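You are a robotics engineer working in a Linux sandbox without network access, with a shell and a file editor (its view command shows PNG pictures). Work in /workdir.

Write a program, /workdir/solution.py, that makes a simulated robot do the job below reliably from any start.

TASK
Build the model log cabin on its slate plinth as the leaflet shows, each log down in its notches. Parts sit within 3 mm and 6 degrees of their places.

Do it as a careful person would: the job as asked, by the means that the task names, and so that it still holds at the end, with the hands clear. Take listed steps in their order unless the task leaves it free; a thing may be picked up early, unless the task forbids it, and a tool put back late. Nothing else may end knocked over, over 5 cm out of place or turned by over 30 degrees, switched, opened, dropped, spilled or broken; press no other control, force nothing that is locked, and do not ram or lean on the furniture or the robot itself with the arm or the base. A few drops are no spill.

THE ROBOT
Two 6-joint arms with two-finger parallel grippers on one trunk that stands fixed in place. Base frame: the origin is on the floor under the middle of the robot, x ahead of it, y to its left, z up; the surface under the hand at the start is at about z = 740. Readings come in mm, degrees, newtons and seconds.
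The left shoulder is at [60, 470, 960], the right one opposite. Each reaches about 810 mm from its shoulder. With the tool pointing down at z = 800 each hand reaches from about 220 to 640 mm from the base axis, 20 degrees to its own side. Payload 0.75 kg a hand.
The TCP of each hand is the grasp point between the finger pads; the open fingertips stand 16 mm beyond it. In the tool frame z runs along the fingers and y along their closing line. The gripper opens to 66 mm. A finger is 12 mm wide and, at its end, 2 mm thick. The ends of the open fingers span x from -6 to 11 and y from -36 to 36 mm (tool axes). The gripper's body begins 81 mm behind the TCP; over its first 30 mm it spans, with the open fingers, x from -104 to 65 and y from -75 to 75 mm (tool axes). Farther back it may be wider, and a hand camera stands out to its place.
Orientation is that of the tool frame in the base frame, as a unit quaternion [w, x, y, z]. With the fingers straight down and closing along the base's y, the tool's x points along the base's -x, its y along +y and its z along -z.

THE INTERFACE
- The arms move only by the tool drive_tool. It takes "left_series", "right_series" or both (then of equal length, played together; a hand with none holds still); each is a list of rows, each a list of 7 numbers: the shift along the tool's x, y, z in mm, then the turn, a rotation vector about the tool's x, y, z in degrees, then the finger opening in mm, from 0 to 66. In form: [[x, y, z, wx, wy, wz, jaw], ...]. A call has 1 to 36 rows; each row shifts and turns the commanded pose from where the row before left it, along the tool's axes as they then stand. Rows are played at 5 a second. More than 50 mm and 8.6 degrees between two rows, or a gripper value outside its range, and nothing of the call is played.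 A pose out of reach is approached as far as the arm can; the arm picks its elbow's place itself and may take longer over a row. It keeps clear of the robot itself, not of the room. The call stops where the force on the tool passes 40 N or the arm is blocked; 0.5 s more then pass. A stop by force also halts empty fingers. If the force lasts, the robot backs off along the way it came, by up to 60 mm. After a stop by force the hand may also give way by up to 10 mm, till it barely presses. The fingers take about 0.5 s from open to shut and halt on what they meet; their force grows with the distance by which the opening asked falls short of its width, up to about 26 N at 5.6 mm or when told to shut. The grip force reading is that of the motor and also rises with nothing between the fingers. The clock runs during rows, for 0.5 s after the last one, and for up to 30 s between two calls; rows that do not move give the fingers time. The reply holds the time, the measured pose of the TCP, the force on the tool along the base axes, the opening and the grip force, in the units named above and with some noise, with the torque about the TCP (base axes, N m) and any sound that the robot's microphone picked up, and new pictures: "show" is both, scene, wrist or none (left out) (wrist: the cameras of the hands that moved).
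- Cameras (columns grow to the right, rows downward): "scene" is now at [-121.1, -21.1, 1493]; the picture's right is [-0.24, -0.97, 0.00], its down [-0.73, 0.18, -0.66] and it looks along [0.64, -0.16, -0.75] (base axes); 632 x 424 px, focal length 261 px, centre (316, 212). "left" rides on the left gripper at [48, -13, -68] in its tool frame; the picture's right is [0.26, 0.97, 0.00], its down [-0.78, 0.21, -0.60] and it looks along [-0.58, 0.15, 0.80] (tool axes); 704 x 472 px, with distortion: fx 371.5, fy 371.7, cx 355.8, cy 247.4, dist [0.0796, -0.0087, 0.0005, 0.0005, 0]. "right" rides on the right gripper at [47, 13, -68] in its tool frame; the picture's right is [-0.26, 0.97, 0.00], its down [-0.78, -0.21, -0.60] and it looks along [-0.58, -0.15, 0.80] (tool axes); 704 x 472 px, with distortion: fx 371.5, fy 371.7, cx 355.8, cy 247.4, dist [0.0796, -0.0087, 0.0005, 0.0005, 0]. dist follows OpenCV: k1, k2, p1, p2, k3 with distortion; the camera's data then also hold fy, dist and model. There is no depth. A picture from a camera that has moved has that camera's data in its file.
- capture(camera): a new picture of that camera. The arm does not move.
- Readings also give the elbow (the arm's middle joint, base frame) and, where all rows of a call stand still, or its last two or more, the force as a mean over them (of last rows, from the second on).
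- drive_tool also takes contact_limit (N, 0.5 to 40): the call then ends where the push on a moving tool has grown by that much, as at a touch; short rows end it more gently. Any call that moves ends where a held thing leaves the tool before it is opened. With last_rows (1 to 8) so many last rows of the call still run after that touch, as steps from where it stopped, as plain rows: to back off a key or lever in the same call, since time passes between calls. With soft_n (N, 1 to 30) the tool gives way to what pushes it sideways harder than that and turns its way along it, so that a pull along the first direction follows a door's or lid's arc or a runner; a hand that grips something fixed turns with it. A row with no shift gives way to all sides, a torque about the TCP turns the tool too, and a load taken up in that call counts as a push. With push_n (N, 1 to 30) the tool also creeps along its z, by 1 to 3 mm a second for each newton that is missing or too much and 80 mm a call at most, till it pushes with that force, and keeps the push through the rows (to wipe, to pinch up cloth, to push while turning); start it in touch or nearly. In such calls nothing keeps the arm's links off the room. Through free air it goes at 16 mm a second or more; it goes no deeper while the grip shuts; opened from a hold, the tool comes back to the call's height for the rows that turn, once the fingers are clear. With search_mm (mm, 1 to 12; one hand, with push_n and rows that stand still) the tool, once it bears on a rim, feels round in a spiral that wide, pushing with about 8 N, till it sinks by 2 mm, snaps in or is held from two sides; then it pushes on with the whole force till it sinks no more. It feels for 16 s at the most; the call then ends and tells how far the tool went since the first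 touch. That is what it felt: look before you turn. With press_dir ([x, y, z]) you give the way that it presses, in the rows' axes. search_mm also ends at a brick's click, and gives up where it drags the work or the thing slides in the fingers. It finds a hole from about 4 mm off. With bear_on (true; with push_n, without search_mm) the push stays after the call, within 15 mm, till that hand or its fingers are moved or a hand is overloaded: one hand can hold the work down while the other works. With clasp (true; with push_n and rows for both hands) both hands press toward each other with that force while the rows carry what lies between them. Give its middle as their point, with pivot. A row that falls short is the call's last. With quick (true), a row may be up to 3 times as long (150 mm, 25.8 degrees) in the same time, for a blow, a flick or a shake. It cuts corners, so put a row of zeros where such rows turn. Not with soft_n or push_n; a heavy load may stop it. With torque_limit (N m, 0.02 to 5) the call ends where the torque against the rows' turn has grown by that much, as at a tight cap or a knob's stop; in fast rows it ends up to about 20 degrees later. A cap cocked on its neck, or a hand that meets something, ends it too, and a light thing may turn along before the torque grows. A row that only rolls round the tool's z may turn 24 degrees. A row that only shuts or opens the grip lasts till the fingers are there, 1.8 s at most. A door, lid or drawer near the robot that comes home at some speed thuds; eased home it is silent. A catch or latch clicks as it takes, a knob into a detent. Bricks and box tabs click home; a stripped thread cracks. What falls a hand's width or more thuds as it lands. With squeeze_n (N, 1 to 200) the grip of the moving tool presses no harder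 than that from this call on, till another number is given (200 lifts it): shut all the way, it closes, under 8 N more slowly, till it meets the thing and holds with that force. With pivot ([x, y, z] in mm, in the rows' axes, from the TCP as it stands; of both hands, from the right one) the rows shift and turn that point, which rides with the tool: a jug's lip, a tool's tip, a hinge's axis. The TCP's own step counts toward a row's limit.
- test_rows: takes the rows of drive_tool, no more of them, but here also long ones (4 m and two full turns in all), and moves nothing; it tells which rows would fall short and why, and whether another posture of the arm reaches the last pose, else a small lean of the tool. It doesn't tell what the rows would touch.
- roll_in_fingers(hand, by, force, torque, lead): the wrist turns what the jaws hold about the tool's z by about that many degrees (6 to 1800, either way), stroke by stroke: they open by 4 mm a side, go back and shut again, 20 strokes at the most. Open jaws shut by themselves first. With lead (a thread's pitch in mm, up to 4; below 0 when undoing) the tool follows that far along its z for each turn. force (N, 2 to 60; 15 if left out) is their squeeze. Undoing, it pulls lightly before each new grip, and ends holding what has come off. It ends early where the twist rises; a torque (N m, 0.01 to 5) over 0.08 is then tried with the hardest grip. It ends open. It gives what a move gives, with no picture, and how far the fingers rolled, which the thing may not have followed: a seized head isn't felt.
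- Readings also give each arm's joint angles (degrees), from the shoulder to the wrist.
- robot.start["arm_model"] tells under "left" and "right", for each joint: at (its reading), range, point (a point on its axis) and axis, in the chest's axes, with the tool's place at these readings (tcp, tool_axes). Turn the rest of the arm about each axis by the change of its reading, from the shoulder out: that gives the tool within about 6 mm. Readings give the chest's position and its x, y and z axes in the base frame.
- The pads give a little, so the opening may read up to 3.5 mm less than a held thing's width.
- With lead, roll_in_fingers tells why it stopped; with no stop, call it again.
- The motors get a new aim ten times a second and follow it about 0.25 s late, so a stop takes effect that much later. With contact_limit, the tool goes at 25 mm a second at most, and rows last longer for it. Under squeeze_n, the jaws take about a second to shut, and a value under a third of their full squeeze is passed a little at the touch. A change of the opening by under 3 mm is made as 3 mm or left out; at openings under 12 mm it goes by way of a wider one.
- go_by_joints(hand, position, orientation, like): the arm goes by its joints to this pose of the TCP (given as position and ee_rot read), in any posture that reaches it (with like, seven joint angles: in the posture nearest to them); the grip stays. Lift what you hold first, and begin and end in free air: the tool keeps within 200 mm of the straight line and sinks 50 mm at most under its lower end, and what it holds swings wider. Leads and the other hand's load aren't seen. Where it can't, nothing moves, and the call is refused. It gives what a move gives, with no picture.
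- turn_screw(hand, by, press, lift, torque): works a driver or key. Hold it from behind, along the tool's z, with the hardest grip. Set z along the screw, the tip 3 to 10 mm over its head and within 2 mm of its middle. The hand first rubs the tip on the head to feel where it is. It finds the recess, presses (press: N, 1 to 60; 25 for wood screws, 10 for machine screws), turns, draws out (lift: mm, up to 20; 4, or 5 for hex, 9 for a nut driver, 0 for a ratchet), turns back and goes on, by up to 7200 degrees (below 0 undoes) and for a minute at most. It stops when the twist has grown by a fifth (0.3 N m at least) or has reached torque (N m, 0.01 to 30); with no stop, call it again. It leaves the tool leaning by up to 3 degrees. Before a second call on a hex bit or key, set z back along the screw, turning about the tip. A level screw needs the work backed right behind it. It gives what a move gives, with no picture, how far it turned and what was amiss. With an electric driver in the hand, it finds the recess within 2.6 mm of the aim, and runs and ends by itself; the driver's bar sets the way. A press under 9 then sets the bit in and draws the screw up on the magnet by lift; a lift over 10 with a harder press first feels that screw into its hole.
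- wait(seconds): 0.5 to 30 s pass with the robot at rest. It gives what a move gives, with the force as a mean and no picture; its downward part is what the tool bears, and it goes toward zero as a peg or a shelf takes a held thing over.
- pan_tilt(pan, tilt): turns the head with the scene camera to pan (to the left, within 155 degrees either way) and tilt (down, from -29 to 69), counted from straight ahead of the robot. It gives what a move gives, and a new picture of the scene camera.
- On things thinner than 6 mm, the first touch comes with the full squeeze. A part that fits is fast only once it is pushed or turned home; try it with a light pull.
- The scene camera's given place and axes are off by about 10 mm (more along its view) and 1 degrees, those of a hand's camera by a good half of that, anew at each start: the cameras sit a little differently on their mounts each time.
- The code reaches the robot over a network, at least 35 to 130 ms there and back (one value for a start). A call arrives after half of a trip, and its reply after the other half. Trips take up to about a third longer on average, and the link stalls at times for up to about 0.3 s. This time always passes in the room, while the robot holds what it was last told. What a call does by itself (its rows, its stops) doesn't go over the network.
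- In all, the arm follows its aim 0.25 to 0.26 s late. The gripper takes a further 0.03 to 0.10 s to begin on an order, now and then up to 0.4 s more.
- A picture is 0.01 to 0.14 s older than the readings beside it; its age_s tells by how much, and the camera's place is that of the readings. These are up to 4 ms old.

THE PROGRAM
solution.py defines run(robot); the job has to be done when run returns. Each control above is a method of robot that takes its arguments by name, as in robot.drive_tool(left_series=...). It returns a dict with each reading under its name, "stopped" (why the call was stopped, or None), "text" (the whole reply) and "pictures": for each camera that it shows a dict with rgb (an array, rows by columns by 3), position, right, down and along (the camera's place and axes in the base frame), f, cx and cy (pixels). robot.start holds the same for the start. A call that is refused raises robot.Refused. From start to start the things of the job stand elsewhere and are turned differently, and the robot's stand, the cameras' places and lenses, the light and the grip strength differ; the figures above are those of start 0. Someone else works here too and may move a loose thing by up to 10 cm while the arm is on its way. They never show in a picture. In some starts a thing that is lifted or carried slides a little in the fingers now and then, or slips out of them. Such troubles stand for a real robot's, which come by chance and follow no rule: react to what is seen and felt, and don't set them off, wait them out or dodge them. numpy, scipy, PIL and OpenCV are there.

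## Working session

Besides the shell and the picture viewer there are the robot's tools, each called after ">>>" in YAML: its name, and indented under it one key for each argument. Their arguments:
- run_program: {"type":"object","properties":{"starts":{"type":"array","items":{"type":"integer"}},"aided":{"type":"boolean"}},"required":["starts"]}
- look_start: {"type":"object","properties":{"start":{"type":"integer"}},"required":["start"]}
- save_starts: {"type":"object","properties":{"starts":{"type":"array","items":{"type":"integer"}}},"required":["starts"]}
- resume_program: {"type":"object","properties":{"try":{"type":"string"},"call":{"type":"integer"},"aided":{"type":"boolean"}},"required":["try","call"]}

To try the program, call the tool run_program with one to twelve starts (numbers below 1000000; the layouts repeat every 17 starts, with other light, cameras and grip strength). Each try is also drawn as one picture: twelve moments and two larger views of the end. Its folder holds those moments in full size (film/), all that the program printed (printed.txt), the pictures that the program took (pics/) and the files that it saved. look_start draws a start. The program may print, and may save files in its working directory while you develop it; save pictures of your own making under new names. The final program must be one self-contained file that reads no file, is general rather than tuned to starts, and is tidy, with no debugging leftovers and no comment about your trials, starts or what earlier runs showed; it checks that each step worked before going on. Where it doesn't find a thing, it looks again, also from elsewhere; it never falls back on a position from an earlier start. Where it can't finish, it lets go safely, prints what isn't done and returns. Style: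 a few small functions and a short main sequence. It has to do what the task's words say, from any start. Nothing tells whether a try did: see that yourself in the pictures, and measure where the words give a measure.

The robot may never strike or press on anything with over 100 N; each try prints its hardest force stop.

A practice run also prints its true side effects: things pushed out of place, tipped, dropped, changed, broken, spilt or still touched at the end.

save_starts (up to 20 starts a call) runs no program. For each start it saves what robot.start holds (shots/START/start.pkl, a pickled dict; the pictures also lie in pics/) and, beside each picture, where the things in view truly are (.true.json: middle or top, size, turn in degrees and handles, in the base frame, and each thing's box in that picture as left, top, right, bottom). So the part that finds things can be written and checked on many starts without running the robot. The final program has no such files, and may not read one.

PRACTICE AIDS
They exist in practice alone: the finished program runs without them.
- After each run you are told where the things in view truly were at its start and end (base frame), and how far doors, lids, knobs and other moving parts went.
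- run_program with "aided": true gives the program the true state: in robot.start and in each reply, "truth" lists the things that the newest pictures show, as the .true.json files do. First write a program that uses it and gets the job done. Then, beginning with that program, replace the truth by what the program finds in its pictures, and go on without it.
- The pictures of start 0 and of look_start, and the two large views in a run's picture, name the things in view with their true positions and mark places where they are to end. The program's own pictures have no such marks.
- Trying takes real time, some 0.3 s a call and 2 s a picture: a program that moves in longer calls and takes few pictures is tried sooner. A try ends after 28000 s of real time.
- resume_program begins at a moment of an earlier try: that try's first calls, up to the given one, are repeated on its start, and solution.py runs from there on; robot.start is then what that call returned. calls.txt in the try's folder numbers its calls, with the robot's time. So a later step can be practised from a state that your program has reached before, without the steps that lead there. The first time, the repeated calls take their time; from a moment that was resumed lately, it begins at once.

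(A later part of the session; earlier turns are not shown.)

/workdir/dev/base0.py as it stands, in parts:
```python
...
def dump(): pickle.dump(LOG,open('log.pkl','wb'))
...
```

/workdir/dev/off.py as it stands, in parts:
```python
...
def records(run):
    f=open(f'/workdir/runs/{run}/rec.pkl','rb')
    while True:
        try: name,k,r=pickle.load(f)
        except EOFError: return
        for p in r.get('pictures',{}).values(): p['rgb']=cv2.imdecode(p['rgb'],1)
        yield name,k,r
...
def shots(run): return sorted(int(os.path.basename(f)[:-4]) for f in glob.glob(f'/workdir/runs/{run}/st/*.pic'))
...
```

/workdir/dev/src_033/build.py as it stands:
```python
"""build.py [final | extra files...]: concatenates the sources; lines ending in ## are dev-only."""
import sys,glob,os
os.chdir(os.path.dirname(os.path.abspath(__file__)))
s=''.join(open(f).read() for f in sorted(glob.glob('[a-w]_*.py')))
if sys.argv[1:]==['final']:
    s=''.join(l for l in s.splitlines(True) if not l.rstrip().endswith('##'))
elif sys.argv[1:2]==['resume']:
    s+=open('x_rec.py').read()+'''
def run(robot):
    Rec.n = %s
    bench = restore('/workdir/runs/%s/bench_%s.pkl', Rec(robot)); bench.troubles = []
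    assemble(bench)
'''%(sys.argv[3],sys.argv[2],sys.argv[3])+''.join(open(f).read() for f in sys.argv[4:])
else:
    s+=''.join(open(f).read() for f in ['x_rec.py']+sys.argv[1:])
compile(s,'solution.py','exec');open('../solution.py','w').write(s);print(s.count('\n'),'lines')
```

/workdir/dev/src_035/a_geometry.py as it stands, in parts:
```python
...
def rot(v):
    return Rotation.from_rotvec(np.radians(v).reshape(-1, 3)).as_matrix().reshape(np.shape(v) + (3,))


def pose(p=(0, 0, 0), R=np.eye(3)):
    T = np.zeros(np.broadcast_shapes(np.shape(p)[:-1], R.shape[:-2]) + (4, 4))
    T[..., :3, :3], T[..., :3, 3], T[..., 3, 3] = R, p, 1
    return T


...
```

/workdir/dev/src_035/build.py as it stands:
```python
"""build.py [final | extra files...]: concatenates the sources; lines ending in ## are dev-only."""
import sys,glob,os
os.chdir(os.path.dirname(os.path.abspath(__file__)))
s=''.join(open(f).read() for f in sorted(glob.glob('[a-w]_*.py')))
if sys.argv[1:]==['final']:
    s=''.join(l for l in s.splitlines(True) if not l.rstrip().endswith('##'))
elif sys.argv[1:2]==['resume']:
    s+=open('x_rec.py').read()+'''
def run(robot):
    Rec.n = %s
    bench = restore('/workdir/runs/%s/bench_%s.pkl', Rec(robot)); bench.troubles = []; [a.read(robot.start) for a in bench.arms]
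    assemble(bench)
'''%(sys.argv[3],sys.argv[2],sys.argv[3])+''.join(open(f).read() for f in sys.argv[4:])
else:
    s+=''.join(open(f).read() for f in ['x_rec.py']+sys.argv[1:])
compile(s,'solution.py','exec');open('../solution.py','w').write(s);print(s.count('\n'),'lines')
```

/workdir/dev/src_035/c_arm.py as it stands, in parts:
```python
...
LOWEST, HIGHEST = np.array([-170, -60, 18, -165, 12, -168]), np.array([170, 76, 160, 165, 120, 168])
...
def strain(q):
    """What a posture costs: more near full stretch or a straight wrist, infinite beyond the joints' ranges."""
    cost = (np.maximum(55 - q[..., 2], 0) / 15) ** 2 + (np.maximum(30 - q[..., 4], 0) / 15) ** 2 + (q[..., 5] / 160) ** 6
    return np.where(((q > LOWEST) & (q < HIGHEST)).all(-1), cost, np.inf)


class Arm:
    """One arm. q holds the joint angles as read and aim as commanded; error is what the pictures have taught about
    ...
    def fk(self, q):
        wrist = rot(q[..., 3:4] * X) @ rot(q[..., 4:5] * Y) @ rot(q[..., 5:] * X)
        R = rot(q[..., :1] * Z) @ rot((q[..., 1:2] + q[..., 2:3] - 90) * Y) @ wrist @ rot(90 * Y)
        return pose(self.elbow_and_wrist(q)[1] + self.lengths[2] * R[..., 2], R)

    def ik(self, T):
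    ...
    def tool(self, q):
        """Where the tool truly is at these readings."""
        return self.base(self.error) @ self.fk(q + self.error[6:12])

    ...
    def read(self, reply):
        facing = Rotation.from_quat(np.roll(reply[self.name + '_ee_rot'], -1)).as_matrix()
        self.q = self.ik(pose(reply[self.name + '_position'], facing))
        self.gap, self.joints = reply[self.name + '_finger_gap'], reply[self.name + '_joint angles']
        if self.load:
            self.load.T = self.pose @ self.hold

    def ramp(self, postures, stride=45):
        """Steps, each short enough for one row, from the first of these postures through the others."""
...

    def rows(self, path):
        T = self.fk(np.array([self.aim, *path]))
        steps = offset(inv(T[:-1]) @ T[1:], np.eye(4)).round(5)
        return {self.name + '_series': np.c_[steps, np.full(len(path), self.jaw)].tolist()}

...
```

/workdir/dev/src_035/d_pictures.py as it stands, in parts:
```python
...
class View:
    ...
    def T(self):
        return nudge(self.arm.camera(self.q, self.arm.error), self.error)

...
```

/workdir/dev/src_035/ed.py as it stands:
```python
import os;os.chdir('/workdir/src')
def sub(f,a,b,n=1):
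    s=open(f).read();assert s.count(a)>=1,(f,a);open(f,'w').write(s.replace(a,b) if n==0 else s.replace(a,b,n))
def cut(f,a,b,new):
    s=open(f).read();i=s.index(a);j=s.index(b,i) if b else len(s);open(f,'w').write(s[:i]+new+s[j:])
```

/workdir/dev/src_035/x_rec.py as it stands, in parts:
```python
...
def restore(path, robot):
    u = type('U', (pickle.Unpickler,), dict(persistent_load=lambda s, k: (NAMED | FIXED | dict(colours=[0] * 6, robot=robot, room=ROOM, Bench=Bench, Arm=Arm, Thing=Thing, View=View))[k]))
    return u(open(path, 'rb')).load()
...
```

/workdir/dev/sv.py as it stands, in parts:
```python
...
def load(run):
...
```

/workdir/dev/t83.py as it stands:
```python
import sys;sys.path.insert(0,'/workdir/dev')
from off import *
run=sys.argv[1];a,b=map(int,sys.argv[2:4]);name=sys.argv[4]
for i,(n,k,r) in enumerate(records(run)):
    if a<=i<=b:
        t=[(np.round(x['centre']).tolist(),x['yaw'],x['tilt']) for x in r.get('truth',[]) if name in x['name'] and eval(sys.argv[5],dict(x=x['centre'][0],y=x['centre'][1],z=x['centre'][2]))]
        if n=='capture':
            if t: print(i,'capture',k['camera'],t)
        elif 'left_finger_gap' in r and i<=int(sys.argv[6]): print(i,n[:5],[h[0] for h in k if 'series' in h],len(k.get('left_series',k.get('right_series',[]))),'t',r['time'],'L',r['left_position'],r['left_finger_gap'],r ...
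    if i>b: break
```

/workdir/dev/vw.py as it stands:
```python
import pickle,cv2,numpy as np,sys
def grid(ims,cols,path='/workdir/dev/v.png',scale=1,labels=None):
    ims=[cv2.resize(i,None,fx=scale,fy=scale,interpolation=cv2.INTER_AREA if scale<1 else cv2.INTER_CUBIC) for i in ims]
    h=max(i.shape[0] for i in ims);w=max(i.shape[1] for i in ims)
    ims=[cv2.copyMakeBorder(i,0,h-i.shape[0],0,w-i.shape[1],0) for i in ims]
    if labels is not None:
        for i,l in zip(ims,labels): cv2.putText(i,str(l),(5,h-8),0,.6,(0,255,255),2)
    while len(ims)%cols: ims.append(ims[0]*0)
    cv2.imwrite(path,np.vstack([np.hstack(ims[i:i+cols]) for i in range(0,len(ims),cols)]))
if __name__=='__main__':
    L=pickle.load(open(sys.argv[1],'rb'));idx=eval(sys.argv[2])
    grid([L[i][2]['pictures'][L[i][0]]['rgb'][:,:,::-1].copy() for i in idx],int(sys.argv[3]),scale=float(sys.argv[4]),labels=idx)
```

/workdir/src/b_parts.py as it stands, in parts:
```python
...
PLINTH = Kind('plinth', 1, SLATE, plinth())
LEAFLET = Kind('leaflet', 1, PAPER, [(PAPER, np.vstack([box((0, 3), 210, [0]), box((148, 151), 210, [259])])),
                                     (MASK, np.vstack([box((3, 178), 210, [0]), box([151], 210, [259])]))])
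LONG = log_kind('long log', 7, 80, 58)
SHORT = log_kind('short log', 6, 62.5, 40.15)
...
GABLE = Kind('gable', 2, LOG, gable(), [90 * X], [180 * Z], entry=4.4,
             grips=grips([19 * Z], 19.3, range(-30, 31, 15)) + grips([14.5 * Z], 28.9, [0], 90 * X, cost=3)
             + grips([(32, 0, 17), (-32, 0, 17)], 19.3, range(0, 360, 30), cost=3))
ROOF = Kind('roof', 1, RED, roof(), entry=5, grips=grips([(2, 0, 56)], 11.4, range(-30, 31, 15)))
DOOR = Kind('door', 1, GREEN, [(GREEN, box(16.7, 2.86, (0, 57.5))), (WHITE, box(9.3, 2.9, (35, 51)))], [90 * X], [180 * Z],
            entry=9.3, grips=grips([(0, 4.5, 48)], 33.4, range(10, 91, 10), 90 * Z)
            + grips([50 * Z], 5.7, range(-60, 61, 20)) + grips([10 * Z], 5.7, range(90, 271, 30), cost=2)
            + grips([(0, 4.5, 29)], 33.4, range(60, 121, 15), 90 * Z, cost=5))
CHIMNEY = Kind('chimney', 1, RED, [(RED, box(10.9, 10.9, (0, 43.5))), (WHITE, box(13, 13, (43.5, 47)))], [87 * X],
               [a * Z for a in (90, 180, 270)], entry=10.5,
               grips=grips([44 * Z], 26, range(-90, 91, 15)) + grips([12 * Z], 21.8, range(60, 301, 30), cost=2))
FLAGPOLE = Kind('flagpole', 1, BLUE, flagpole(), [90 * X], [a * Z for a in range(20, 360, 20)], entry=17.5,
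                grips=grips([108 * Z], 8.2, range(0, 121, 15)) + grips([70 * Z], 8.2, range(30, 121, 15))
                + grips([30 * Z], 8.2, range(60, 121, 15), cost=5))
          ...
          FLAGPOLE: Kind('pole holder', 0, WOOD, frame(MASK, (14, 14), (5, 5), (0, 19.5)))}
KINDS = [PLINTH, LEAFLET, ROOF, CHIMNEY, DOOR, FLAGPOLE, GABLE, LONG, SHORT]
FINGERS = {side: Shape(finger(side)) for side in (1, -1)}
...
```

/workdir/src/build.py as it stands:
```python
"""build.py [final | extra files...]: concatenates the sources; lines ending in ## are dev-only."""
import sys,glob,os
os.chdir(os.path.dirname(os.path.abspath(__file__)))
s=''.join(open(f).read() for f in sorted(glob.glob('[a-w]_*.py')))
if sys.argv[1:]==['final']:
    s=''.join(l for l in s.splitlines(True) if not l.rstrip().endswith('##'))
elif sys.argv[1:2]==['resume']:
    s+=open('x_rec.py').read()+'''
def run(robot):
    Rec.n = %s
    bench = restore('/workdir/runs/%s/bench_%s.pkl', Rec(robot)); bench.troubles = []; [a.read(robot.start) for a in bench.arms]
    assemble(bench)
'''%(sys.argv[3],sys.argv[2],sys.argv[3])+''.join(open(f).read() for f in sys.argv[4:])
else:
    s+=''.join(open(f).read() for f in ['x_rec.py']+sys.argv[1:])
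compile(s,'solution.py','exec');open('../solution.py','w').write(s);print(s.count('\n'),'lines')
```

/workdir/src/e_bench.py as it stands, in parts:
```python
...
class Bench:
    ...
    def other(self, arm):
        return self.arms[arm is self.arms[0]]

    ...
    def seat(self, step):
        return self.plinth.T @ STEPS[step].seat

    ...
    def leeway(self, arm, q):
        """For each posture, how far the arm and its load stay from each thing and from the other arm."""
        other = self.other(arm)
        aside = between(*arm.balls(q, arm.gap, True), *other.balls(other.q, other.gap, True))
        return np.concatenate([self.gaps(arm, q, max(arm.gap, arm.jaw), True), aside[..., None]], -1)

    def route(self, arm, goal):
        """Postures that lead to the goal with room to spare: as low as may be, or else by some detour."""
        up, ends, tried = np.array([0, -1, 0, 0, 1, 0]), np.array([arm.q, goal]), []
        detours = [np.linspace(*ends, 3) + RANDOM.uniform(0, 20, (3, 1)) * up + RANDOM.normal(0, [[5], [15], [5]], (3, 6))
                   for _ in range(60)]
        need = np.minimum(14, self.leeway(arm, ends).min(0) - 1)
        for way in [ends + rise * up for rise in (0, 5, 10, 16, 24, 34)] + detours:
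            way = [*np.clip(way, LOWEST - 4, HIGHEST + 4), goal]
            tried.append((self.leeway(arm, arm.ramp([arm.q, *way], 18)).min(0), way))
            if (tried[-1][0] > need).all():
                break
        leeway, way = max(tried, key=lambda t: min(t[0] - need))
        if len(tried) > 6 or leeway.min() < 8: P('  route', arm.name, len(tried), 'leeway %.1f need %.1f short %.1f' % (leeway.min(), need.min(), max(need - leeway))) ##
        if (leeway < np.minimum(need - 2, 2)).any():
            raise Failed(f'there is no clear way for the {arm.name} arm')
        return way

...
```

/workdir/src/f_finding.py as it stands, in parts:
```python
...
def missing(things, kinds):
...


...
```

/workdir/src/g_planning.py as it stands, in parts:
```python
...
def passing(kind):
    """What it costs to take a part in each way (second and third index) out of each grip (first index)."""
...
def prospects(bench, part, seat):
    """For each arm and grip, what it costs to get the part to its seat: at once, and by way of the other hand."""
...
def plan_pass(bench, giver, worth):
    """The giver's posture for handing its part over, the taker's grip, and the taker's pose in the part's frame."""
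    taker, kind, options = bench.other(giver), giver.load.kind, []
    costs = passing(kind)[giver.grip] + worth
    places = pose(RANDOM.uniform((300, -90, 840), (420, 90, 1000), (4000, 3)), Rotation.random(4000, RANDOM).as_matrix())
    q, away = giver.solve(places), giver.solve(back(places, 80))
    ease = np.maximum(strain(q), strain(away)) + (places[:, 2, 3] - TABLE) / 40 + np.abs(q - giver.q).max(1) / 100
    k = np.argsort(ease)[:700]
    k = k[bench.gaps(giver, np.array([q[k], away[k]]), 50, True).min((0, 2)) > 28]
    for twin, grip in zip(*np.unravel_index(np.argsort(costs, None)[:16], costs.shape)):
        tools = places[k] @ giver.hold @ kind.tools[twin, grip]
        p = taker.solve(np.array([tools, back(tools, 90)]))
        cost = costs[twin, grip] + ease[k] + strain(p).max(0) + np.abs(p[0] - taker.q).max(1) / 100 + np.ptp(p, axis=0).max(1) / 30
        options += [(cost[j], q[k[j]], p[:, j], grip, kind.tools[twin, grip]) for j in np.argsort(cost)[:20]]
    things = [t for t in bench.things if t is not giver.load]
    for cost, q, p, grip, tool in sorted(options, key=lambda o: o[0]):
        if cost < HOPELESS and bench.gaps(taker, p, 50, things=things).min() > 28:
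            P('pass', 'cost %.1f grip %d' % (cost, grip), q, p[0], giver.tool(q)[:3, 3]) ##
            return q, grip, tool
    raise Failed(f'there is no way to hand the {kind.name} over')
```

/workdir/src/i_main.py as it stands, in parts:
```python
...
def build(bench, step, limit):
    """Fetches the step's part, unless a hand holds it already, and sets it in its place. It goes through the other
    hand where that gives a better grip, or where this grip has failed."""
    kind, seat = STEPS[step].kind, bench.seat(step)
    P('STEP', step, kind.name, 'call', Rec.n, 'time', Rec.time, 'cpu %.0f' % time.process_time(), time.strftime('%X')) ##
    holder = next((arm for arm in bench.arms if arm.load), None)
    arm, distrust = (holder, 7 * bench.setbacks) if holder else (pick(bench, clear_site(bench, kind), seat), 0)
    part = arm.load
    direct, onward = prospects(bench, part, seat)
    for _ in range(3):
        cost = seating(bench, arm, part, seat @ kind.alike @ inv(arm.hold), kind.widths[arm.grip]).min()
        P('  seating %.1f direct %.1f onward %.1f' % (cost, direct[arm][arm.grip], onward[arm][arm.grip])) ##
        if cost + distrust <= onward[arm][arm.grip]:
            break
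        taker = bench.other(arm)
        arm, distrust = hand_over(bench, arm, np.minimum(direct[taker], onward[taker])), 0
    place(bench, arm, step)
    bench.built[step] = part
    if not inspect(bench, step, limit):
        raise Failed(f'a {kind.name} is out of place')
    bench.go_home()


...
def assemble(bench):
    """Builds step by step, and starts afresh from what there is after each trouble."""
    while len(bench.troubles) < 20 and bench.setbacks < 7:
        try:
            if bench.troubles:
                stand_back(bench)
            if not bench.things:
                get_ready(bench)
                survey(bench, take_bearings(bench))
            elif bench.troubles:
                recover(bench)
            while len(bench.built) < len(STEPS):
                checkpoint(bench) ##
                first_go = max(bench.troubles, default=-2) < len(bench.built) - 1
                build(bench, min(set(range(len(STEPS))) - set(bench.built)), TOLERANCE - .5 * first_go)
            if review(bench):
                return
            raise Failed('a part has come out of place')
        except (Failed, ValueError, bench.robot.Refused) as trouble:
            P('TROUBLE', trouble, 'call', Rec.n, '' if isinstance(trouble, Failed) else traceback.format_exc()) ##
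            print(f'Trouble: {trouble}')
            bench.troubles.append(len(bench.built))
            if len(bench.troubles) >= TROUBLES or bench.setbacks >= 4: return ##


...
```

```bash
cd /workdir && export OMP_NUM_THREADS=1 OPENBLAS_NUM_THREADS=1; cat > dev/t84.py <<'EOF'
"""all loaded travels: ends and stray"""
import sys;sys.path.insert(0,'/workdir/dev')
from off import *
out=[]
for d in sorted(glob.glob('/workdir/runs/03[2346]_*')):
    run=os.path.basename(d);N=shots(run);b=restore(f'{d}/st/{N[40]}.pkl',None);last=None
    for i,(n,k,r) in enumerate(records(run)):
        if n=='drive_tool' and last:
            for a in b.arms:
                rows=k.get(a.name+'_series')
                if rows and len(rows)>4 and rows[0][6]==0 and last[a.name+'_finger_gap']>3:
                    a.load=None;a.read(last);q0=a.q;T=a.fk(q0);P_=[T[:3,3]]
                    for row in rows: T=T@pose(row[:3],rot(row[3:6]));P_.append(T[:3,3])
                    a.read(r);P_=np.array(P_)
                    if np.ptp(P_,axis=0).max()>45: out.append(dict(run=run,i=i,arm=a.name,q0=q0,q1=a.q,P=P_,gap=last[a.name+'_finger_gap'],stopped=r['stopped']))
        if 'left_ee_rot' in r: last=r
pickle.dump(out,open('/tmp/t84.pkl','wb'))
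s=np.array([min(o['P'][0,0],o['P'][-1,0])-o['P'][:,0].min() for o in out]);m=np.array([o['P'][:,0].min() for o in out]);h=np.array([o['P'][:,2].max()-max(o['P'][0,2],o['P'][-1,2]) for o in out])
v=np.array([norm(np.diff(o['P'][:,:2],axis=0),axis=1).max()*5 for o in out])
print(len(out),len({o['run'] for o in out}));pc=[1,5,25,50,75,90,95,99,100]
for n,x in (('stray',s),('minx',m),('over',h),('speed',v),('rows',[len(o['P']) for o in out])): print(n,np.percentile(x,pc).round())
print('stray>25:',(s>25).sum(),np.percentile(m[s>25],pc).round())
EOF
python dev/t84.py; grep -h -B40 "lost its part" runs/03[2346]_*/out.txt | grep -A30 STOPPED | grep "position: \|stopped in" | grep -v chest | paste - - - | cut -c1-130; cat shots/12/pics/000_scene.true.json | python -c "import json,sys;d=json.load(sys.stdin);print({k:(v if k!='things' else len(v)) for k,v in d.items()})" | cut -c1-400
```

```text
847 36
stray [  0.   0.   4.   8.  21.  67.  92. 133. 387.]
minx [191. 222. 286. 326. 375. 422. 450. 472. 540.]
over [  0.   0.   2.  43.  65. 103. 134. 212. 358.]
speed [ 47.  62.  91. 123. 174. 198. 209. 214. 217.]
rows [ 8. 11. 17. 19. 27. 35. 37. 37. 37.]
stray>25: 194 [156. 193. 250. 289. 326. 359. 382. 417. 444.]
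left_position: [339.7, 318.2, 981.7]	right_position: [231.6, -714.0, 805.6]	stopped in row 4 (right hand): the held thing left the
left_position: [430.3, 107.6, 800.7]	right_position: [340.3, -319.2, 981.3]	stopped in row 1 (left hand): the held thing left the 
left_position: [340.1, 319.9, 981.3]	right_position: [324.3, 96.7, 798.7]	stopped in row 4 (right hand): the held thing left the t
left_position: [229.3, 42.9, 881.9]	right_position: [340.0, -320.3, 980.4]	stopped in row 12 (left hand): the held thing left the 
left_position: [339.5, 320.2, 980.9]	right_position: [463.8, -597.9, 846.7]	stopped in row 4 (right hand): the held thing left the
{'time_s': 0.0, 'things': 16}
```

```bash
cd /workdir && export OMP_NUM_THREADS=1 OPENBLAS_NUM_THREADS=1; cat > dev/t85.py <<'EOF'
"""re-plan loaded travels"""
import sys;sys.path.insert(0,'/workdir/dev')
from off import *
S.P=lambda *a:0
O=pickle.load(open('/tmp/t84.pkl','rb'));M=[]
for o in O:
    if M and M[-1]['run']==o['run'] and M[-1]['j']==o['i']-1 and len(M[-1]['P'])%37==0: M[-1].update(q1=o['q1'],j=o['i'],P=np.vstack([M[-1]['P'],o['P']]))
    else: M.append(dict(o,j=o['i']))
R=[];t=time.time()
for o in M:
    if o['stopped'] or o['run'][:3] not in('034','036'): continue
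    n=min(k for k in shots(o['run']) if k>o['j']);b=restore(f"/workdir/runs/{o['run']}/st/{n}.pkl",None);a=b.arms[o['arm']=='left']
    if not a.load: continue
    a.q=o['q0'];b.other(a).q=b.other(a).home
    try: way=b.route(a,o['q1'])
    except Failed: print('failed',o['run'],o['i']);continue
    q=a.ramp([a.q,*way],20);P_=a.fk(np.vstack([a.q,q]))[:,:3,3]
    R.append((min(P_[0,0],P_[-1,0])-P_[:,0].min(),P_[:,0].min(),P_[:,2].max()-max(P_[0,2],P_[-1,2]),P_[:,2].max(),len(q),b.leeway(a,q).min(),strain(q).max()))
    if R[-1][0]>80 or R[-1][2]>180: print(o['run'],o['i'],a.name,a.load.kind.name,o['q0'].round(),o['q1'].round(),P_[0].round(),P_[-1].round(),np.round(R[-1][:3]),len(way))
R=np.array(R);pc=[0,1,5,25,50,75,90,95,99,100];print(len(R),time.time()-t)
for n,x in zip(('stray','minx','over','top','rows','leeway','strain'),R.T): print(n,np.percentile(np.minimum(x,9999),pc).round())
EOF
python dev/t85.py | tail -8; cat > /tmp/e4.py <<'EOF'
import sys;sys.path.insert(0,'/workdir/src')
from ed import *
sub('c_arm.py','''    def rows(self, path):''','''    def straight(self, ends):
        """Postures between two ends that turn the wrist evenly and keep the tool near the straight line."""
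        q, line = np.linspace(*ends, 5), np.linspace(*self.fk(ends)[:, :3, 3], 5)
        for _ in range(8):
            q[:, :3] += (self.ik(pose(line, self.fk(q)[:, :3, :3])) - q)[:, :3] / 2
        return q

    def rows(self, path):''')
sub('e_bench.py','''        """Postures that lead to the goal with room to spare: as low as may be, or else by some detour."""
        up, ends, tried = np.array([0, -1, 0, 0, 1, 0]), np.array([arm.q, goal]), []
''','''        """Postures that lead to the goal with room to spare: as low as may be, or else by some detour. A load goes
        straight if it can, so that it stays over the table."""
        up, ends, tried = np.array([0, -1, 0, 0, 1, 0]), np.array([arm.q, goal]), []
        arcs = [ends + rise * up for rise in (0, 5, 10, 16, 24, 34)]
''')
sub('e_bench.py','for way in [ends + rise * up for rise in (0, 5, 10, 16, 24, 34)] + detours:','for way in [arm.straight(arc) for arc in arcs[:4] if arm.load] + arcs + detours:')
sub('e_bench.py','if len(tried) > 6 or','if len(tried) > 6 - 2 * bool(arm.load) or')
EOF
python /tmp/e4.py; cd src; python build.py; cd ..; python dev/t85.py
```

```text
394 15.033920764923096
stray [  0.   0.   0.   0.   6.  16.  59.  83. 123. 141.]
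minx [171. 200. 225. 288. 327. 378. 425. 455. 478. 487.]
over [  0.   0.   0.   1.  41.  61.  95. 119. 203. 308.]
top [ 814.  817.  819.  873.  922.  965. 1003. 1025. 1105. 1166.]
rows [ 10.  13.  17.  28.  32.  48.  63.  71.  86. 100.]
leeway [ 7.  8. 12. 15. 16. 22. 27. 29. 32. 45.]
strain [   0.    0.    0.    0.    0.    0.    1.    2.    3. 9999.]
1699 lines
034_start60 1109 right door [ 52.  40.  83.  33.  40. 116.] [ 52.  17. 120. -51.  32. -89.] [322. -23. 853.] [ 344. -237.  859.] [ 12. 311. 245.] 4
034_start73 961 right door [ 56.  44.  71.  -5.  74. -33.] [21. 41. 76.  5. 74. 14.] [ 327. -104.  855.] [ 458. -300.  860.] [  0. 327. 187.] 4
034_start74 1160 right door [ 59.  65.  33.   9.  64. -28.] [  35.   66.   32.   12.   99. -138.] [358.  92. 856.] [ 464. -137.  858.] [ 77. 281. 304.] 3
034_start91 1051 right door [ 60.  66.  31.   9.  65. -27.] [  35.   66.   32.   12.   98. -138.] [358.  93. 858.] [ 465. -136.  857.] [ 77. 281. 308.] 3
036_start81 249 right long log [ 67.  68.  38. -29.  67.  90.] [ 19.  36.  97.  45.  41. -96.] [373.  53. 817.] [ 453. -236.  832.] [141. 232. 200.] 4
036_start83 1582 right flagpole [ 42.  57.  48.  11.  46. -10.] [ 23.   4. 128.  46.  40. -89.] [523. -19. 883.] [ 299. -269.  896.] [ 51. 248. 218.] 4
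394 17.2447292804718
stray [  0.   0.   0.   0.   3.   6.  12.  16.  49. 141.]
minx [206. 217. 236. 309. 342. 385. 427. 455. 482. 487.]
over [  0.   0.   0.   0.  34.  44.  68.  82. 202. 308.]
top [ 813.  816.  818.  871.  902.  942.  974. 1012. 1081. 1166.]
rows [11. 14. 18. 28. 32. 45. 62. 72. 87. 98.]
leeway [ 7.  8. 12. 15. 17. 23. 28. 31. 43. 50.]
strain [   0.    0.    0.    0.    0.    0.    1.    2.    3. 9999.]
```

```bash
cd /workdir && export OMP_NUM_THREADS=1 OPENBLAS_NUM_THREADS=1; cat > dev/t86.py <<'EOF'
import sys;sys.path.insert(0,'/workdir/dev')
from off import *
O=pickle.load(open('/tmp/t84.pkl','rb'));M=[]
for o in O:
    if M and M[-1]['run']==o['run'] and M[-1]['j']==o['i']-1 and len(M[-1]['P'])%37==0: M[-1].update(q1=o['q1'],j=o['i'],P=np.vstack([M[-1]['P'],o['P']]))
    else: M.append(dict(o,j=o['i']))
for o in M:
    if (o['run'],o['i']) not in [('034_start60',1109),('034_start73',961),('034_start74',1160),('036_start81',249),('036_start83',1582)]: continue
    n=min(k for k in shots(o['run']) if k>o['j']);b=restore(f"/workdir/runs/{o['run']}/st/{n}.pkl",None);a=b.arms[o['arm']=='left']
    a.q=o['q0'];b.other(a).q=b.other(a).home;ends=np.array([a.q,o['q1']]);need=np.minimum(14,b.leeway(a,ends).min(0)-1)
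    names=[getattr(t.kind,'name','room') for t in b.things+b.room if t is not a.load]+['keep','other'];print(o['run'])
    for f in (a.straight,lambda x:x):
        s=''
        for r in (0,5,10,16,24,34):
            way=[*np.clip(f(ends+r*np.array([0,-1,0,0,1,0])),LOWEST-4,HIGHEST+4),ends[1]];l=b.leeway(a,a.ramp([a.q,*way],18))-need;k=np.unravel_index(l.argmin(),l.shape)
            s+='%d: %.0f %s %d/%d | '%(r,l.min(),names[k[1]],k[0],len(l))
        print('  ',s)
EOF
python dev/t86.py
```

```text
034_start60
   0: -20 short log 74/90 | 5: -3 long log 90/92 | 10: -3 long log 93/95 | 16: -3 long log 98/100 | 24: -3 long log 103/105 | 34: -4 long log 108/110 | 
   0: -21 short log 59/89 | 5: -11 long log 49/92 | 10: -3 long log 93/95 | 16: -3 long log 97/99 | 24: -3 long log 102/104 | 34: -4 long log 108/110 | 
034_start73
   0: -21 short log 21/30 | 5: -2 long log 32/34 | 10: -3 long log 36/38 | 16: -3 long log 42/44 | 24: -3 long log 50/52 | 34: -3 long log 58/60 | 
   0: -21 short log 19/28 | 5: -2 long log 30/32 | 10: -3 long log 34/36 | 16: -3 long log 40/42 | 24: -3 long log 47/49 | 34: -3 long log 56/58 | 
034_start74
   0: -21 short log 22/32 | 5: -1 long log 34/36 | 10: -1 long log 40/42 | 16: -1 long log 48/50 | 24: -1 long log 56/58 | 34: 0 long log 67/69 | 
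   0: -20 short log 22/31 | 5: -1 long log 33/35 | 10: -1 long log 39/41 | 16: -1 long log 47/49 | 24: -1 long log 55/57 | 34: 0 long log 65/67 | 
036_start81
   0: -17 pole holder 16/47 | 5: -18 flagpole 12/51 | 10: -15 flagpole 17/57 | 16: -7 flagpole 4/64 | 24: -8 flagpole 3/73 | 34: -8 flagpole 3/86 | 
   0: -20 pole holder 12/45 | 5: -18 flagpole 11/51 | 10: -16 flagpole 12/58 | 16: -7 flagpole 4/67 | 24: -8 flagpole 3/77 | 34: -8 flagpole 3/91 | 
036_start83
   0: -33 chimney 6/23 | 5: -21 gable 19/26 | 10: -14 roof 17/30 | 16: -0 roof 33/35 | 24: -2 roof 39/41 | 34: -1 roof 50/52 | 
   0: -28 chimney 12/24 | 5: -17 chimney 13/26 | 10: -13 chimney 15/31 | 16: -0 roof 33/35 | 24: -2 roof 39/41 | 34: -1 roof 48/50 | 
```

```bash
cd /workdir && export OMP_NUM_THREADS=1 OPENBLAS_NUM_THREADS=1; grep "INSPECT 1[0-9]\|  ALL" runs/036_start82/out.txt | tail -22 | cut -c1-170; python dev/t83.py 036_start82 1300 1660 'long log' 'z>845' 0 | awk '{$1="";$3="";print}' | uniq -c | tail -8; python dev/t83.py 036_start82 1300 1660 'gable' 'z>835' 0 | awk '{$1="";$3="";print}' | uniq -c | tail -4; grep -A140 "^STEP 18" runs/036_start85/out.txt | grep -v "slack\|creep\|explain" | head -60 | cut -c1-200
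```

```text
  ALL 0.4 0.2 0.5 1.2 0.4 0.4 0.3 0.7 0.7 0.2 0.5 1.3 tilt [-0.04 -0.02] z 740.1
INSPECT 12 door 0.66 0.72 [ 0.33 -0.92  0.03 -0.7   0.07  0.32] off 0.7 rise 0.1 call 1120
  ALL 0.7 0.1 0.3 1.1 0.3 0.3 0.4 0.8 0.5 0.2 1.1 1.5 0.7 tilt [-0.03 -0.04] z 740.0
INSPECT 13 gable 0.74 0.77 [ 0.43 -0.44  0.49  0.16  0.17  0.19] off 0.9 rise 0.7 call 1193
  ALL 0.4 0.6 0.4 1.0 0.4 0.2 0.4 1.0 0.8 0.2 0.2 0.9 0.4 0.9 tilt [-0.03 -0.03] z 740.0
INSPECT 13 gable 0.77 0.77 [ 0.73 -0.54  0.2   0.02 -0.1   0.08] off 0.9 rise 0.2 call 1272
INSPECT 14 gable 0.77 0.77 [0.84 0.39 0.16 0.08 0.11 0.11] off 1.0 rise 0.3 call 1272
  ALL 0.2 0.4 0.4 1.0 0.6 0.4 0.5 1.1 0.8 0.3 0.3 0.9 0.4 0.9 1.0 tilt [-0.04 -0.04] z 740.0
INSPECT 15 long log 0.76 0.76 [ 1.34  0.51  0.05 -0.41 -0.03  0.12] off 1.4 rise 0.2 call 1369
  ALL 0.1 0.3 0.4 1.0 0.6 0.3 0.5 1.0 0.9 0.3 0.5 0.7 0.5 0.8 1.0 1.4 tilt [-0.03 -0.05] z 740.0
INSPECT 16 roof 0.73 0.81 [ 0.28  0.13  0.17 -0.03  0.14  0.4 ] off 0.4 rise 0.4 call 1444
  ALL 0.2 0.3 0.4 1.1 0.6 0.3 0.5 1.0 0.9 0.3 0.5 0.6 0.7 0.8 1.0 1.4 0.4 tilt [-0.02 -0.06] z 740.0
INSPECT 17 chimney 0.78 0.81 [ 0.85  0.09  0.15 -0.2   0.22  0.48] off 1.0 rise 0.2 call 1535
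  ALL 0.3 0.4 0.3 1.1 0.6 0.3 0.5 1.0 0.8 0.4 0.4 0.7 0.8 0.9 1.1 1.5 0.6 1.0 tilt [-0.02 -0.06] z 740.0
INSPECT 18 flagpole 0.70 0.77 [-0.24  0.07 -0.05 -0.46 -0.21 -0.24] off 0.8 rise -0.0 call 1628
  ALL 0.4 0.2 0.3 1.0 0.6 0.4 0.5 0.9 1.1 0.3 0.6 0.6 0.9 1.0 1.2 1.5 0.8 1.3 0.8 tilt [-0.02 -0.05] z 740.0
INSPECT 18 flagpole 0.72 0.78 [-0.2   0.06  0.12 -0.48 -0.12 -0.45] off 0.7 rise 0.2 call 1638
  ALL 0.4 0.2 0.2 0.9 0.6 0.4 0.6 0.9 1.2 0.4 0.7 0.6 0.9 1.0 1.2 1.5 0.9 1.4 0.7 tilt [-0.02 -0.05] z 739.9
INSPECT 17 chimney 0.79 0.78 [ 1.09  0.06  0.16 -0.19  0.18  0.42] off 1.2 rise 0.2 call 1644
  ALL 0.4 0.2 0.3 0.9 0.6 0.4 0.6 0.9 1.1 0.4 0.7 0.6 0.9 1.0 1.2 1.5 0.8 1.2 0.8 tilt [-0.02 -0.04] z 739.9
INSPECT 16 roof 0.72 0.80 [0.82 0.07 0.23 0.09 0.17 0.22] off 0.9 rise 0.6 call 1652
  ALL 0.4 0.2 0.4 1.0 0.6 0.4 0.4 0.9 1.1 0.3 0.6 0.7 0.8 0.9 1.1 1.5 0.9 1.2 0.9 tilt [-0.02 -0.05] z 740.0
      2  capture  [([328.0, 43.0, 895.0], -26.0, 112)]
      2  capture  [([440.0, -117.0, 888.0], 92.0, 176)]
      2  capture  [([440.0, -118.0, 852.0], 92.0, 176)]
     16  capture  [([440.0, -118.0, 851.0], 92.0, 180)]
     20  capture  [([440.0, -119.0, 851.0], 92.0, 180)]
      6  capture  [([441.0, -175.0, 840.0], 2.0, 0), ([438.0, -60.0, 840.0], -178.0, 0)]
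      8  capture  [([441.0, -176.0, 839.0], 2.0, 0), ([437.0, -60.0, 839.0], -178.0, 0)]
      8  capture  [([442.0, -175.0, 839.0], 2.0, 0), ([437.0, -60.0, 839.0], -178.0, 0)]
     20  capture  [([442.0, -176.0, 839.0], 2.0, 0), ([437.0, -60.0, 839.0], -178.0, 0)]
STEP 18 flagpole call 1598 time 2257.5 cpu 233 08:12:02
plan right flagpole [521.58  -8.   749.3 ] cost 1.8 grip 19 jaw 24 [ 48.57  58.83  53.77 -16.1   37.6   29.27] [ 0.44  0.24 -0.87] cant 0
  seen 0.67 [-0.31  0.02 -0.   -0.    0.   -0.51] call 1602
  gap 6.7 8.2
  seating 0.5 direct 0.4 onward 18.7
    resync right [-0.07 -1.98 -1.49  0.34  0.32 -0.59]
  route right 1 leeway 8.0 need 7.0 short -1.0
  watch [-31.33  56.69  48.1  -60.78  83.47  12.18] [ -26.7   234.94 -131.75]
  cabin 0.81 [ 0.19  0.12  0.19  0.08 -0.04 -0.11] [ 0.07  0.87  1.13  0.04 -0.17 -0.21]
  hold 0.68 0.68 [ 1.01  0.07  0.21 -0.17  0.89  0.04] call 1633
  aim: vs nominal [ 1.76  0.07 -0.14 -0.17  1.11  0.04] seat [0. 0. 0. 0. 0. 0.] part [ 0.16 -2.21 48.74 -1.13  0.42  0.05] rise 48.8
    sink 1.4 -> 21.6 owed 0.0 caught 0 [ 0.82 -0.08  0.    0.06  0.01 -0.  ] [0. 0.] [0.3, -0.3, 2.4]
    sink 1.4 -> 20.0 owed 0.0 caught 0 [ 0.5  -0.37  0.    0.06  0.02 -0.  ] [0. 0.] [-0.4, -0.4, 2.2]
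    sink 1.4 -> 19.1 owed 0.0 caught 0 [ 0.52 -0.25  0.    0.14  0.01  0.13] [0. 0.] [0.1, -0.3, 2.0]
    sink 1.4 -> 18.2 owed 0.0 caught 0 [ 0.37 -0.71  0.    0.09  0.02 -0.11] [0. 0.] [0.5, -1.0, 2.2]
    sink 1.4 -> 16.5 owed 0.0 caught 0 [-0.03  0.19  0.    0.36  0.08 -0.16] [0. 0.] [-0.2, 0.8, 2.0]
    sink 1.4 -> 16.0 owed 0.9 caught 0 [-0.14 -0.11  0.    0.36  0.08 -0.16] [0. 0.] [0.0, 1.0, 2.5]
    sink 1.4 -> 14.5 owed 0.0 caught 0 [-0.12  0.16  0.    0.26  0.12 -0.19] [0. 0.] [0.4, 0.6, 2.7]
    sink 1.4 -> 13.6 owed 0.0 caught 0 [ 0.37  0.35  0.    0.31 -0.01 -0.05] [0. 0.] [-0.7, -0.1, 2.7]
    sink 1.4 -> 11.9 owed 0.0 caught 0 [-0.56 -0.3   0.    0.03  0.34  0.34] [0.56 0.3 ] [0.2, 1.5, 1.7]
    sink 1.4 -> 10.6 owed 0.0 caught 0 [-0.39 -0.29  0.    0.04  0.34  0.34] [0.56 0.3 ] [0.0, -0.2, 2.3]
    sink 1.4 -> 9.1 owed 0.0 caught 0 [-0.8  -0.13  0.    0.06  0.34  0.23] [0.56 0.3 ] [0.1, 1.4, 2.4]
    sink 1.4 -> 7.9 owed 0.0 caught 0 [-0.7   0.06  0.    0.12  0.45  0.12] [0.56 0.3 ] [0.1, 0.7, 2.9]
    sink 1.4 -> 7.2 owed 0.7 caught 0 [-0.72  0.07  0.    0.12  0.46  0.12] [0.56 0.3 ] [0.8, 0.5, 3.1]
    sink 1.4 -> 4.9 owed 0.0 caught 0 [-0.86  0.09  0.    0.12  0.47  0.12] [0.56 0.3 ] [0.4, 0.5, 2.3]
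    sink 1.4 -> 3.9 owed 0.0 caught 0 [-0.68  0.1   0.    0.12  0.47  0.12] [0.56 0.3 ] [0.3, 0.2, 2.6]
    sink 1.4 -> 2.0 owed 0.0 caught 0 [-0.21 -0.98  0.   -0.09  0.26 -0.16] [0.56 0.3 ] [0.4, 0.4, 1.8]
    sink 1.4 -> 0.8 owed 0.0 caught 0 [-0.09 -0.37  0.    0.05  0.23 -0.24] [0.56 0.3 ] [-0.6, 0.3, 2.1]
  SUNK 0.8 caught 0 [-0.09 -0.37  0.    0.05  0.23 -0.24]
  cabin 0.80 [ 0.33  0.24  0.04  0.1  -0.06 -0.07] [ 0.19  1.08  0.82 -0.02 -0.19 -0.24]
  hold 0.61 0.61 [ 1.03  0.01 -0.21 -0.02  1.22  0.01] call 1664
  aim: vs nominal [ 2.79  0.08 -0.35 -0.19  2.33  0.05] seat [0. 0. 0. 0. 0. 0.] part [-0.96 -0.56  0.33 -0.8   0.56  0.29] rise 0.4
  STRAIGHTENED [ 0.32 -0.6  -0.58 -0.42  0.35 -0.23]
INSPECT 18 flagpole 0.73 0.76 [ 0.32 -0.18  0.26 -2.78 -1.41 -0.23] off 3.3 rise 0.5 call 1687
  ALL 1.0 0.2 1.4 0.5 0.7 0.3 0.6 0.3 0.8 0.8 0.7 0.5 0.7 0.2 0.2 1.1 0.5 0.4 tilt [ 0.05 -0.06] z 740.1
TROUBLE a flagpole is out of place call 1687 
    resync right [-0.31 -0.78 -0.86  0.11  0.07  0.11]
    resync left [-0.04 -0.94 -0.16 -0.01  0.05 -0.38]
plinth 0.77 [-0.06 -0.14 -0.1  -0.06 -0.05  0.02]
INSPECT 17 chimney 0.81 0.82 [-0.23  0.34  0.19 -0.16 -0.    0.13] off 0.5 rise 0.2 call 1709
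  ALL 1.0 0.3 1.3 0.5 0.7 0.3 0.5 0.3 0.9 0.8 0.7 0.5 0.8 0.2 0.2 1.0 0.3 0.5 tilt [0.01 0.  ] z 740.0
INSPECT 16 roof 0.75 0.81 [0.04 0.4  0.02 0.05 0.18 0.16] off 0.4 rise 0.4 call 1715
  ALL 1.0 0.2 1.3 0.4 0.8 0.3 0.6 0.3 0.9 0.9 0.7 0.5 0.8 0.2 0.2 1.0 0.4 0.6 tilt [ 0.02 -0.  ] z 740.1
    resync right [-0.33 -0.78 -0.55  0.06  0.39  0.46]
    resync left [ 0.09 -0.63 -0.26  0.04  0.   -0.04]
survey flagpole 0.73 | leaflet 0.81
STEP 18 flagpole call 1769 time 2553.5 cpu 250 08:16:37
plan right flagpole [ 360.96 -110.07  757.47] cost 1.2 grip 2 jaw 24 [ 56.86  41.46  72.44 -14.23  70.36 -73.67] [ 0.13 -0.21 -0.97] cant 0
  seen 0.59 [ 0.21  0.09  0.   -0.   -0.    1.06] call 1773
  gap 5.7 8.2
  seating 0.1 direct 0.1 onward 12.0
    resync right [-0.18 -1.37 -1.08 -0.03  0.26  0.02]
  route right 1 leeway 6.7 need 6.1 short -0.6
  watch [-90.42  42.14  54.97  37.61  68.24 -99.84] [ -17.71  275.08 -163.76]
  cabin 0.73 [ 0.1   0.2   0.03 -0.01  0.    0.05] [ 0.29 -0.03  1.65  0.15  0.18 -0.06]
  hold 0.69 0.70 [-0.04 -0.02 -0.63 -0.07  0.02 -0.01] call 1800
  aim: vs nominal [-0.47 -0.02 -0.63 -0.07 -0.37 -0.01] seat [0. 0. 0. 0. 0. 0.] part [ 1.04 -4.   53.85 -0.54 -0.29  0.6 ] rise 53.9
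    sink 1.4 -> 19.9 owed 0.0 caught 0 [-0.51  0.11  0.   -0.07 -0.01 -0.04] [0. 0.] [-3.9, -4.9, -0.1]
    sink 1.4 -> 19.7 owed 1.3 caught 0 [-0.96 -0.55  0.   -0.15  0.06 -0.05] [0. 0.] [-2.0, -3.7, 0.6]
    sink 1.4 -> 18.4 owed 0.0 caught 0 [-1.75 -1.4   0.   -0.24  0.17  0.1 ] [0. 0.] [-0.9, -3.5, 2.4]
```

```bash
cd /workdir && export OMP_NUM_THREADS=1 OPENBLAS_NUM_THREADS=1; cat > dev/t87.py <<'EOF'
"""re-plan hand-overs"""
import sys,re;sys.path.insert(0,'/workdir/dev')
from off import *
L=[];S.P=lambda *a:L.append(a)
R=[]
for d in sorted(glob.glob('/workdir/runs/03[46]_*')):
    run=os.path.basename(d)
    for m in re.finditer(r'  hold \S+ \S+ \[.*\] \[.*\] call (\d+)',open(d+'/out.txt').read()):
        n=int(m[1]);b=restore(f'{d}/st/{n}.pkl',None);g=next(a for a in b.arms if a.load);t=b.other(g)
        b0=restore(f'{d}/st/{max(k for k in shots(run) if k<n-1)}.pkl',None);g.q=b0.arms[g.name=='left'].q;t.q=t.home
        step=min(set(range(19))-set(b.built));dd,o=prospects(b,g.load,b.seat(step))
        q,_,_=plan_pass(b,g,np.minimum(dd[t],o[t]));R.append((float(L[-1][1].split()[1]),*g.tool(q)[:3,3]))
R=np.array(R);pc=[0,5,25,50,75,95,100];print(len(R))
for n,x in zip(('cost','x','y','z'),R.T): print(n,np.percentile(x,pc).round(1))
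EOF
python dev/t87.py; cat > /tmp/e5.py <<'EOF'
import sys;sys.path.insert(0,'/workdir/src')
from ed import *
sub('g_planning.py','(300, -90, 840), (420, 90, 1000)','(350, -90, 840), (460, 90, 1000)')
sub('i_main.py','while len(bench.troubles) < 20 and bench.setbacks < 7:','while len(bench.troubles) < 20 and bench.setbacks < (3 if missing(bench.things, PARTS) > 0 else 7):')
sub('b_parts.py','KINDS = [PLINTH, LEAFLET, ROOF, CHIMNEY, DOOR, FLAGPOLE, GABLE, LONG, SHORT]','PARTS = [ROOF, CHIMNEY, DOOR, FLAGPOLE, GABLE, LONG, SHORT]\nKINDS = [PLINTH, LEAFLET, *PARTS]')
EOF
python /tmp/e5.py; cd src; python build.py; cd ..; python dev/t87.py
```

```text
1700 lines
56
cost [12.9 14.  14.9 15.2 15.4 17.  19.2]
x [351.  356.1 371.1 384.5 408.  431.4 443. ]
y [-87.7 -55.4  18.   42.3  62.4  85.8  87.7]
z [849.3 863.6 891.1 904.4 913.7 928.4 940.9]Traceback (most recent call last):
  File "/workdir/dev/t87.py", line 12, in <module>
    q,_,_=plan_pass(b,g,np.minimum(dd[t],o[t]));R.append((float(L[-1][1].split()[1]),*g.tool(q)[:3,3]))
          ~~~~~~~~~^^^^^^^^^^^^^^^^^^^^^^^^^^^^
  File "/workdir/solution.py", line 1277, in plan_pass
    raise Failed(f'there is no way to hand the {kind.name} over')
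solution.Failed: there is no way to hand the long log over
```

```bash
cd /workdir && export OMP_NUM_THREADS=1 OPENBLAS_NUM_THREADS=1; grep -h "^pass" runs/03[46]_*/out.txt | python -c "
import sys,re,numpy as np
R=np.array([[float(l.split()[2]),*map(float,re.findall(r'\[(.*?)\]',l)[-1].split())] for l in sys.stdin]);print(len(R))
for x in R.T: print(np.percentile(x,[0,5,25,50,75,95,100]).round(1))"; grep -n "def plan_pass" -A22 solution.py | grep places; grep -h "^pass" runs/03[2346]_*/out.txt | sort -k3 -n | tail -5 | cut -c1-170
```

```text
57
[13.1 13.7 14.8 15.1 15.5 16.6 19. ]
[301.  310.2 329.7 358.9 384.6 411.3 420. ]
[-77.1 -42.1  13.2  47.2  67.8  83.5  87.1]
[840.2 852.7 882.3 895.8 909.3 934.1 943.6]
1263-    places = pose(RANDOM.uniform((350, -90, 840), (460, 90, 1000), (4000, 3)), Rotation.random(4000, RANDOM).as_matrix())
1264-    q, away = giver.solve(places), giver.solve(back(places, 80))
1265-    ease = np.maximum(strain(q), strain(away)) + (places[:, 2, 3] - TABLE) / 40 + np.abs(q - giver.q).max(1) / 100
1269-        tools = places[k] @ giver.hold @ kind.tools[twin, grip]
pass cost 18.7 grip 82 [ -57.12   47.4    91.12 -144.34   42.62  -58.71] [27.45 44.01 97.72 94.64 81.85 74.17] [326.49 -77.09 907.08]
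pass cost 18.7 grip 84 [ -43.51   42.06  109.86 -137.27   69.66   39.95] [ 43.34  45.4   91.66 116.1   67.29 -17.64] [354.47  50.48 929.31]
pass cost 18.8 grip 82 [ -47.59   53.62   76.32 -105.72   56.51   60.94] [ 28.66  45.75 105.71 114.02  81.03  95.55] [342.36 -74.73 914.5 ]
pass cost 19.0 grip 82 [-72.2   37.38  88.47 103.66  28.28  81.83] [ 30.01  58.02  73.06  89.06 107.49  31.02] [336.57 -61.31 942.32]
pass cost 19.5 grip 45 [ -41.34   46.29  117.16 -157.46   83.28   92.11] [ 42.74  62.42  59.92  89.85  71.55 -38.94] [386.07  87.05 915.78]
```

```bash
cd /workdir && export OMP_NUM_THREADS=1 OPENBLAS_NUM_THREADS=1; python - <<'EOF'
s=open('dev/t87.py').read()
s=s.replace("""        q,_,_=plan_pass(b,g,np.minimum(dd[t],o[t]));R.append((float(L[-1][1].split()[1]),*g.tool(q)[:3,3]))""","""        for _ in range(3):
            try: q,_,_=plan_pass(b,g,np.minimum(dd[t],o[t]));R.append((float(L[-1][1].split()[1]),*g.tool(q)[:3,3]))
            except Failed: print('failed',run,n,step,g.name,g.grip,np.sort(passing(g.load.kind)[g.grip]+np.minimum(dd[t],o[t]),None)[:20].round(1))""")
open('dev/t87.py','w').write(s)
EOF
time python dev/t87.py
```

```text
168
cost [12.8 13.9 14.9 15.3 15.5 17.6 19. ]
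x [350.2 353.4 360.9 379.6 404.4 442.6 458.6]
y [-84.8 -41.4   9.2  38.2  66.6  84.5  89.2]
z [844.4 863.  887.3 903.6 914.7 932.6 956.8]
real	1m3.211s
user	1m2.755s
sys	0m0.409s
```

```bash
cd /workdir && python - <<'EOF'
import sys;sys.path.insert(0,'/workdir/src')
from ed import *
sub('g_planning.py','for j in np.argsort(cost)[:20]]','for j in np.argsort(cost)[:60]]')
EOF
cd src; python build.py; cd ..; export OMP_NUM_THREADS=1; python dev/t64.py 2>&1 | tail -3 | cut -c1-200
rm -rf runs/02[0-9]_*/st runs/02[0-9]_*/pics runs/03[01]_*/pics
```

```text
1700 lines
  SUNK 0.9 caught 0 [ 0.1   0.07  0.   -0.06 -0.01  0.02]
  STRAIGHTENED [-0.08  0.09  0.91  0.01 -0.06 -0.02]
dict_keys([0, 1, 2, 3, 4, 5, 6, 7, 8, 9, 10, 11, 12]) [np.False_, np.False_, np.False_, np.False_, np.False_, np.False_]
```

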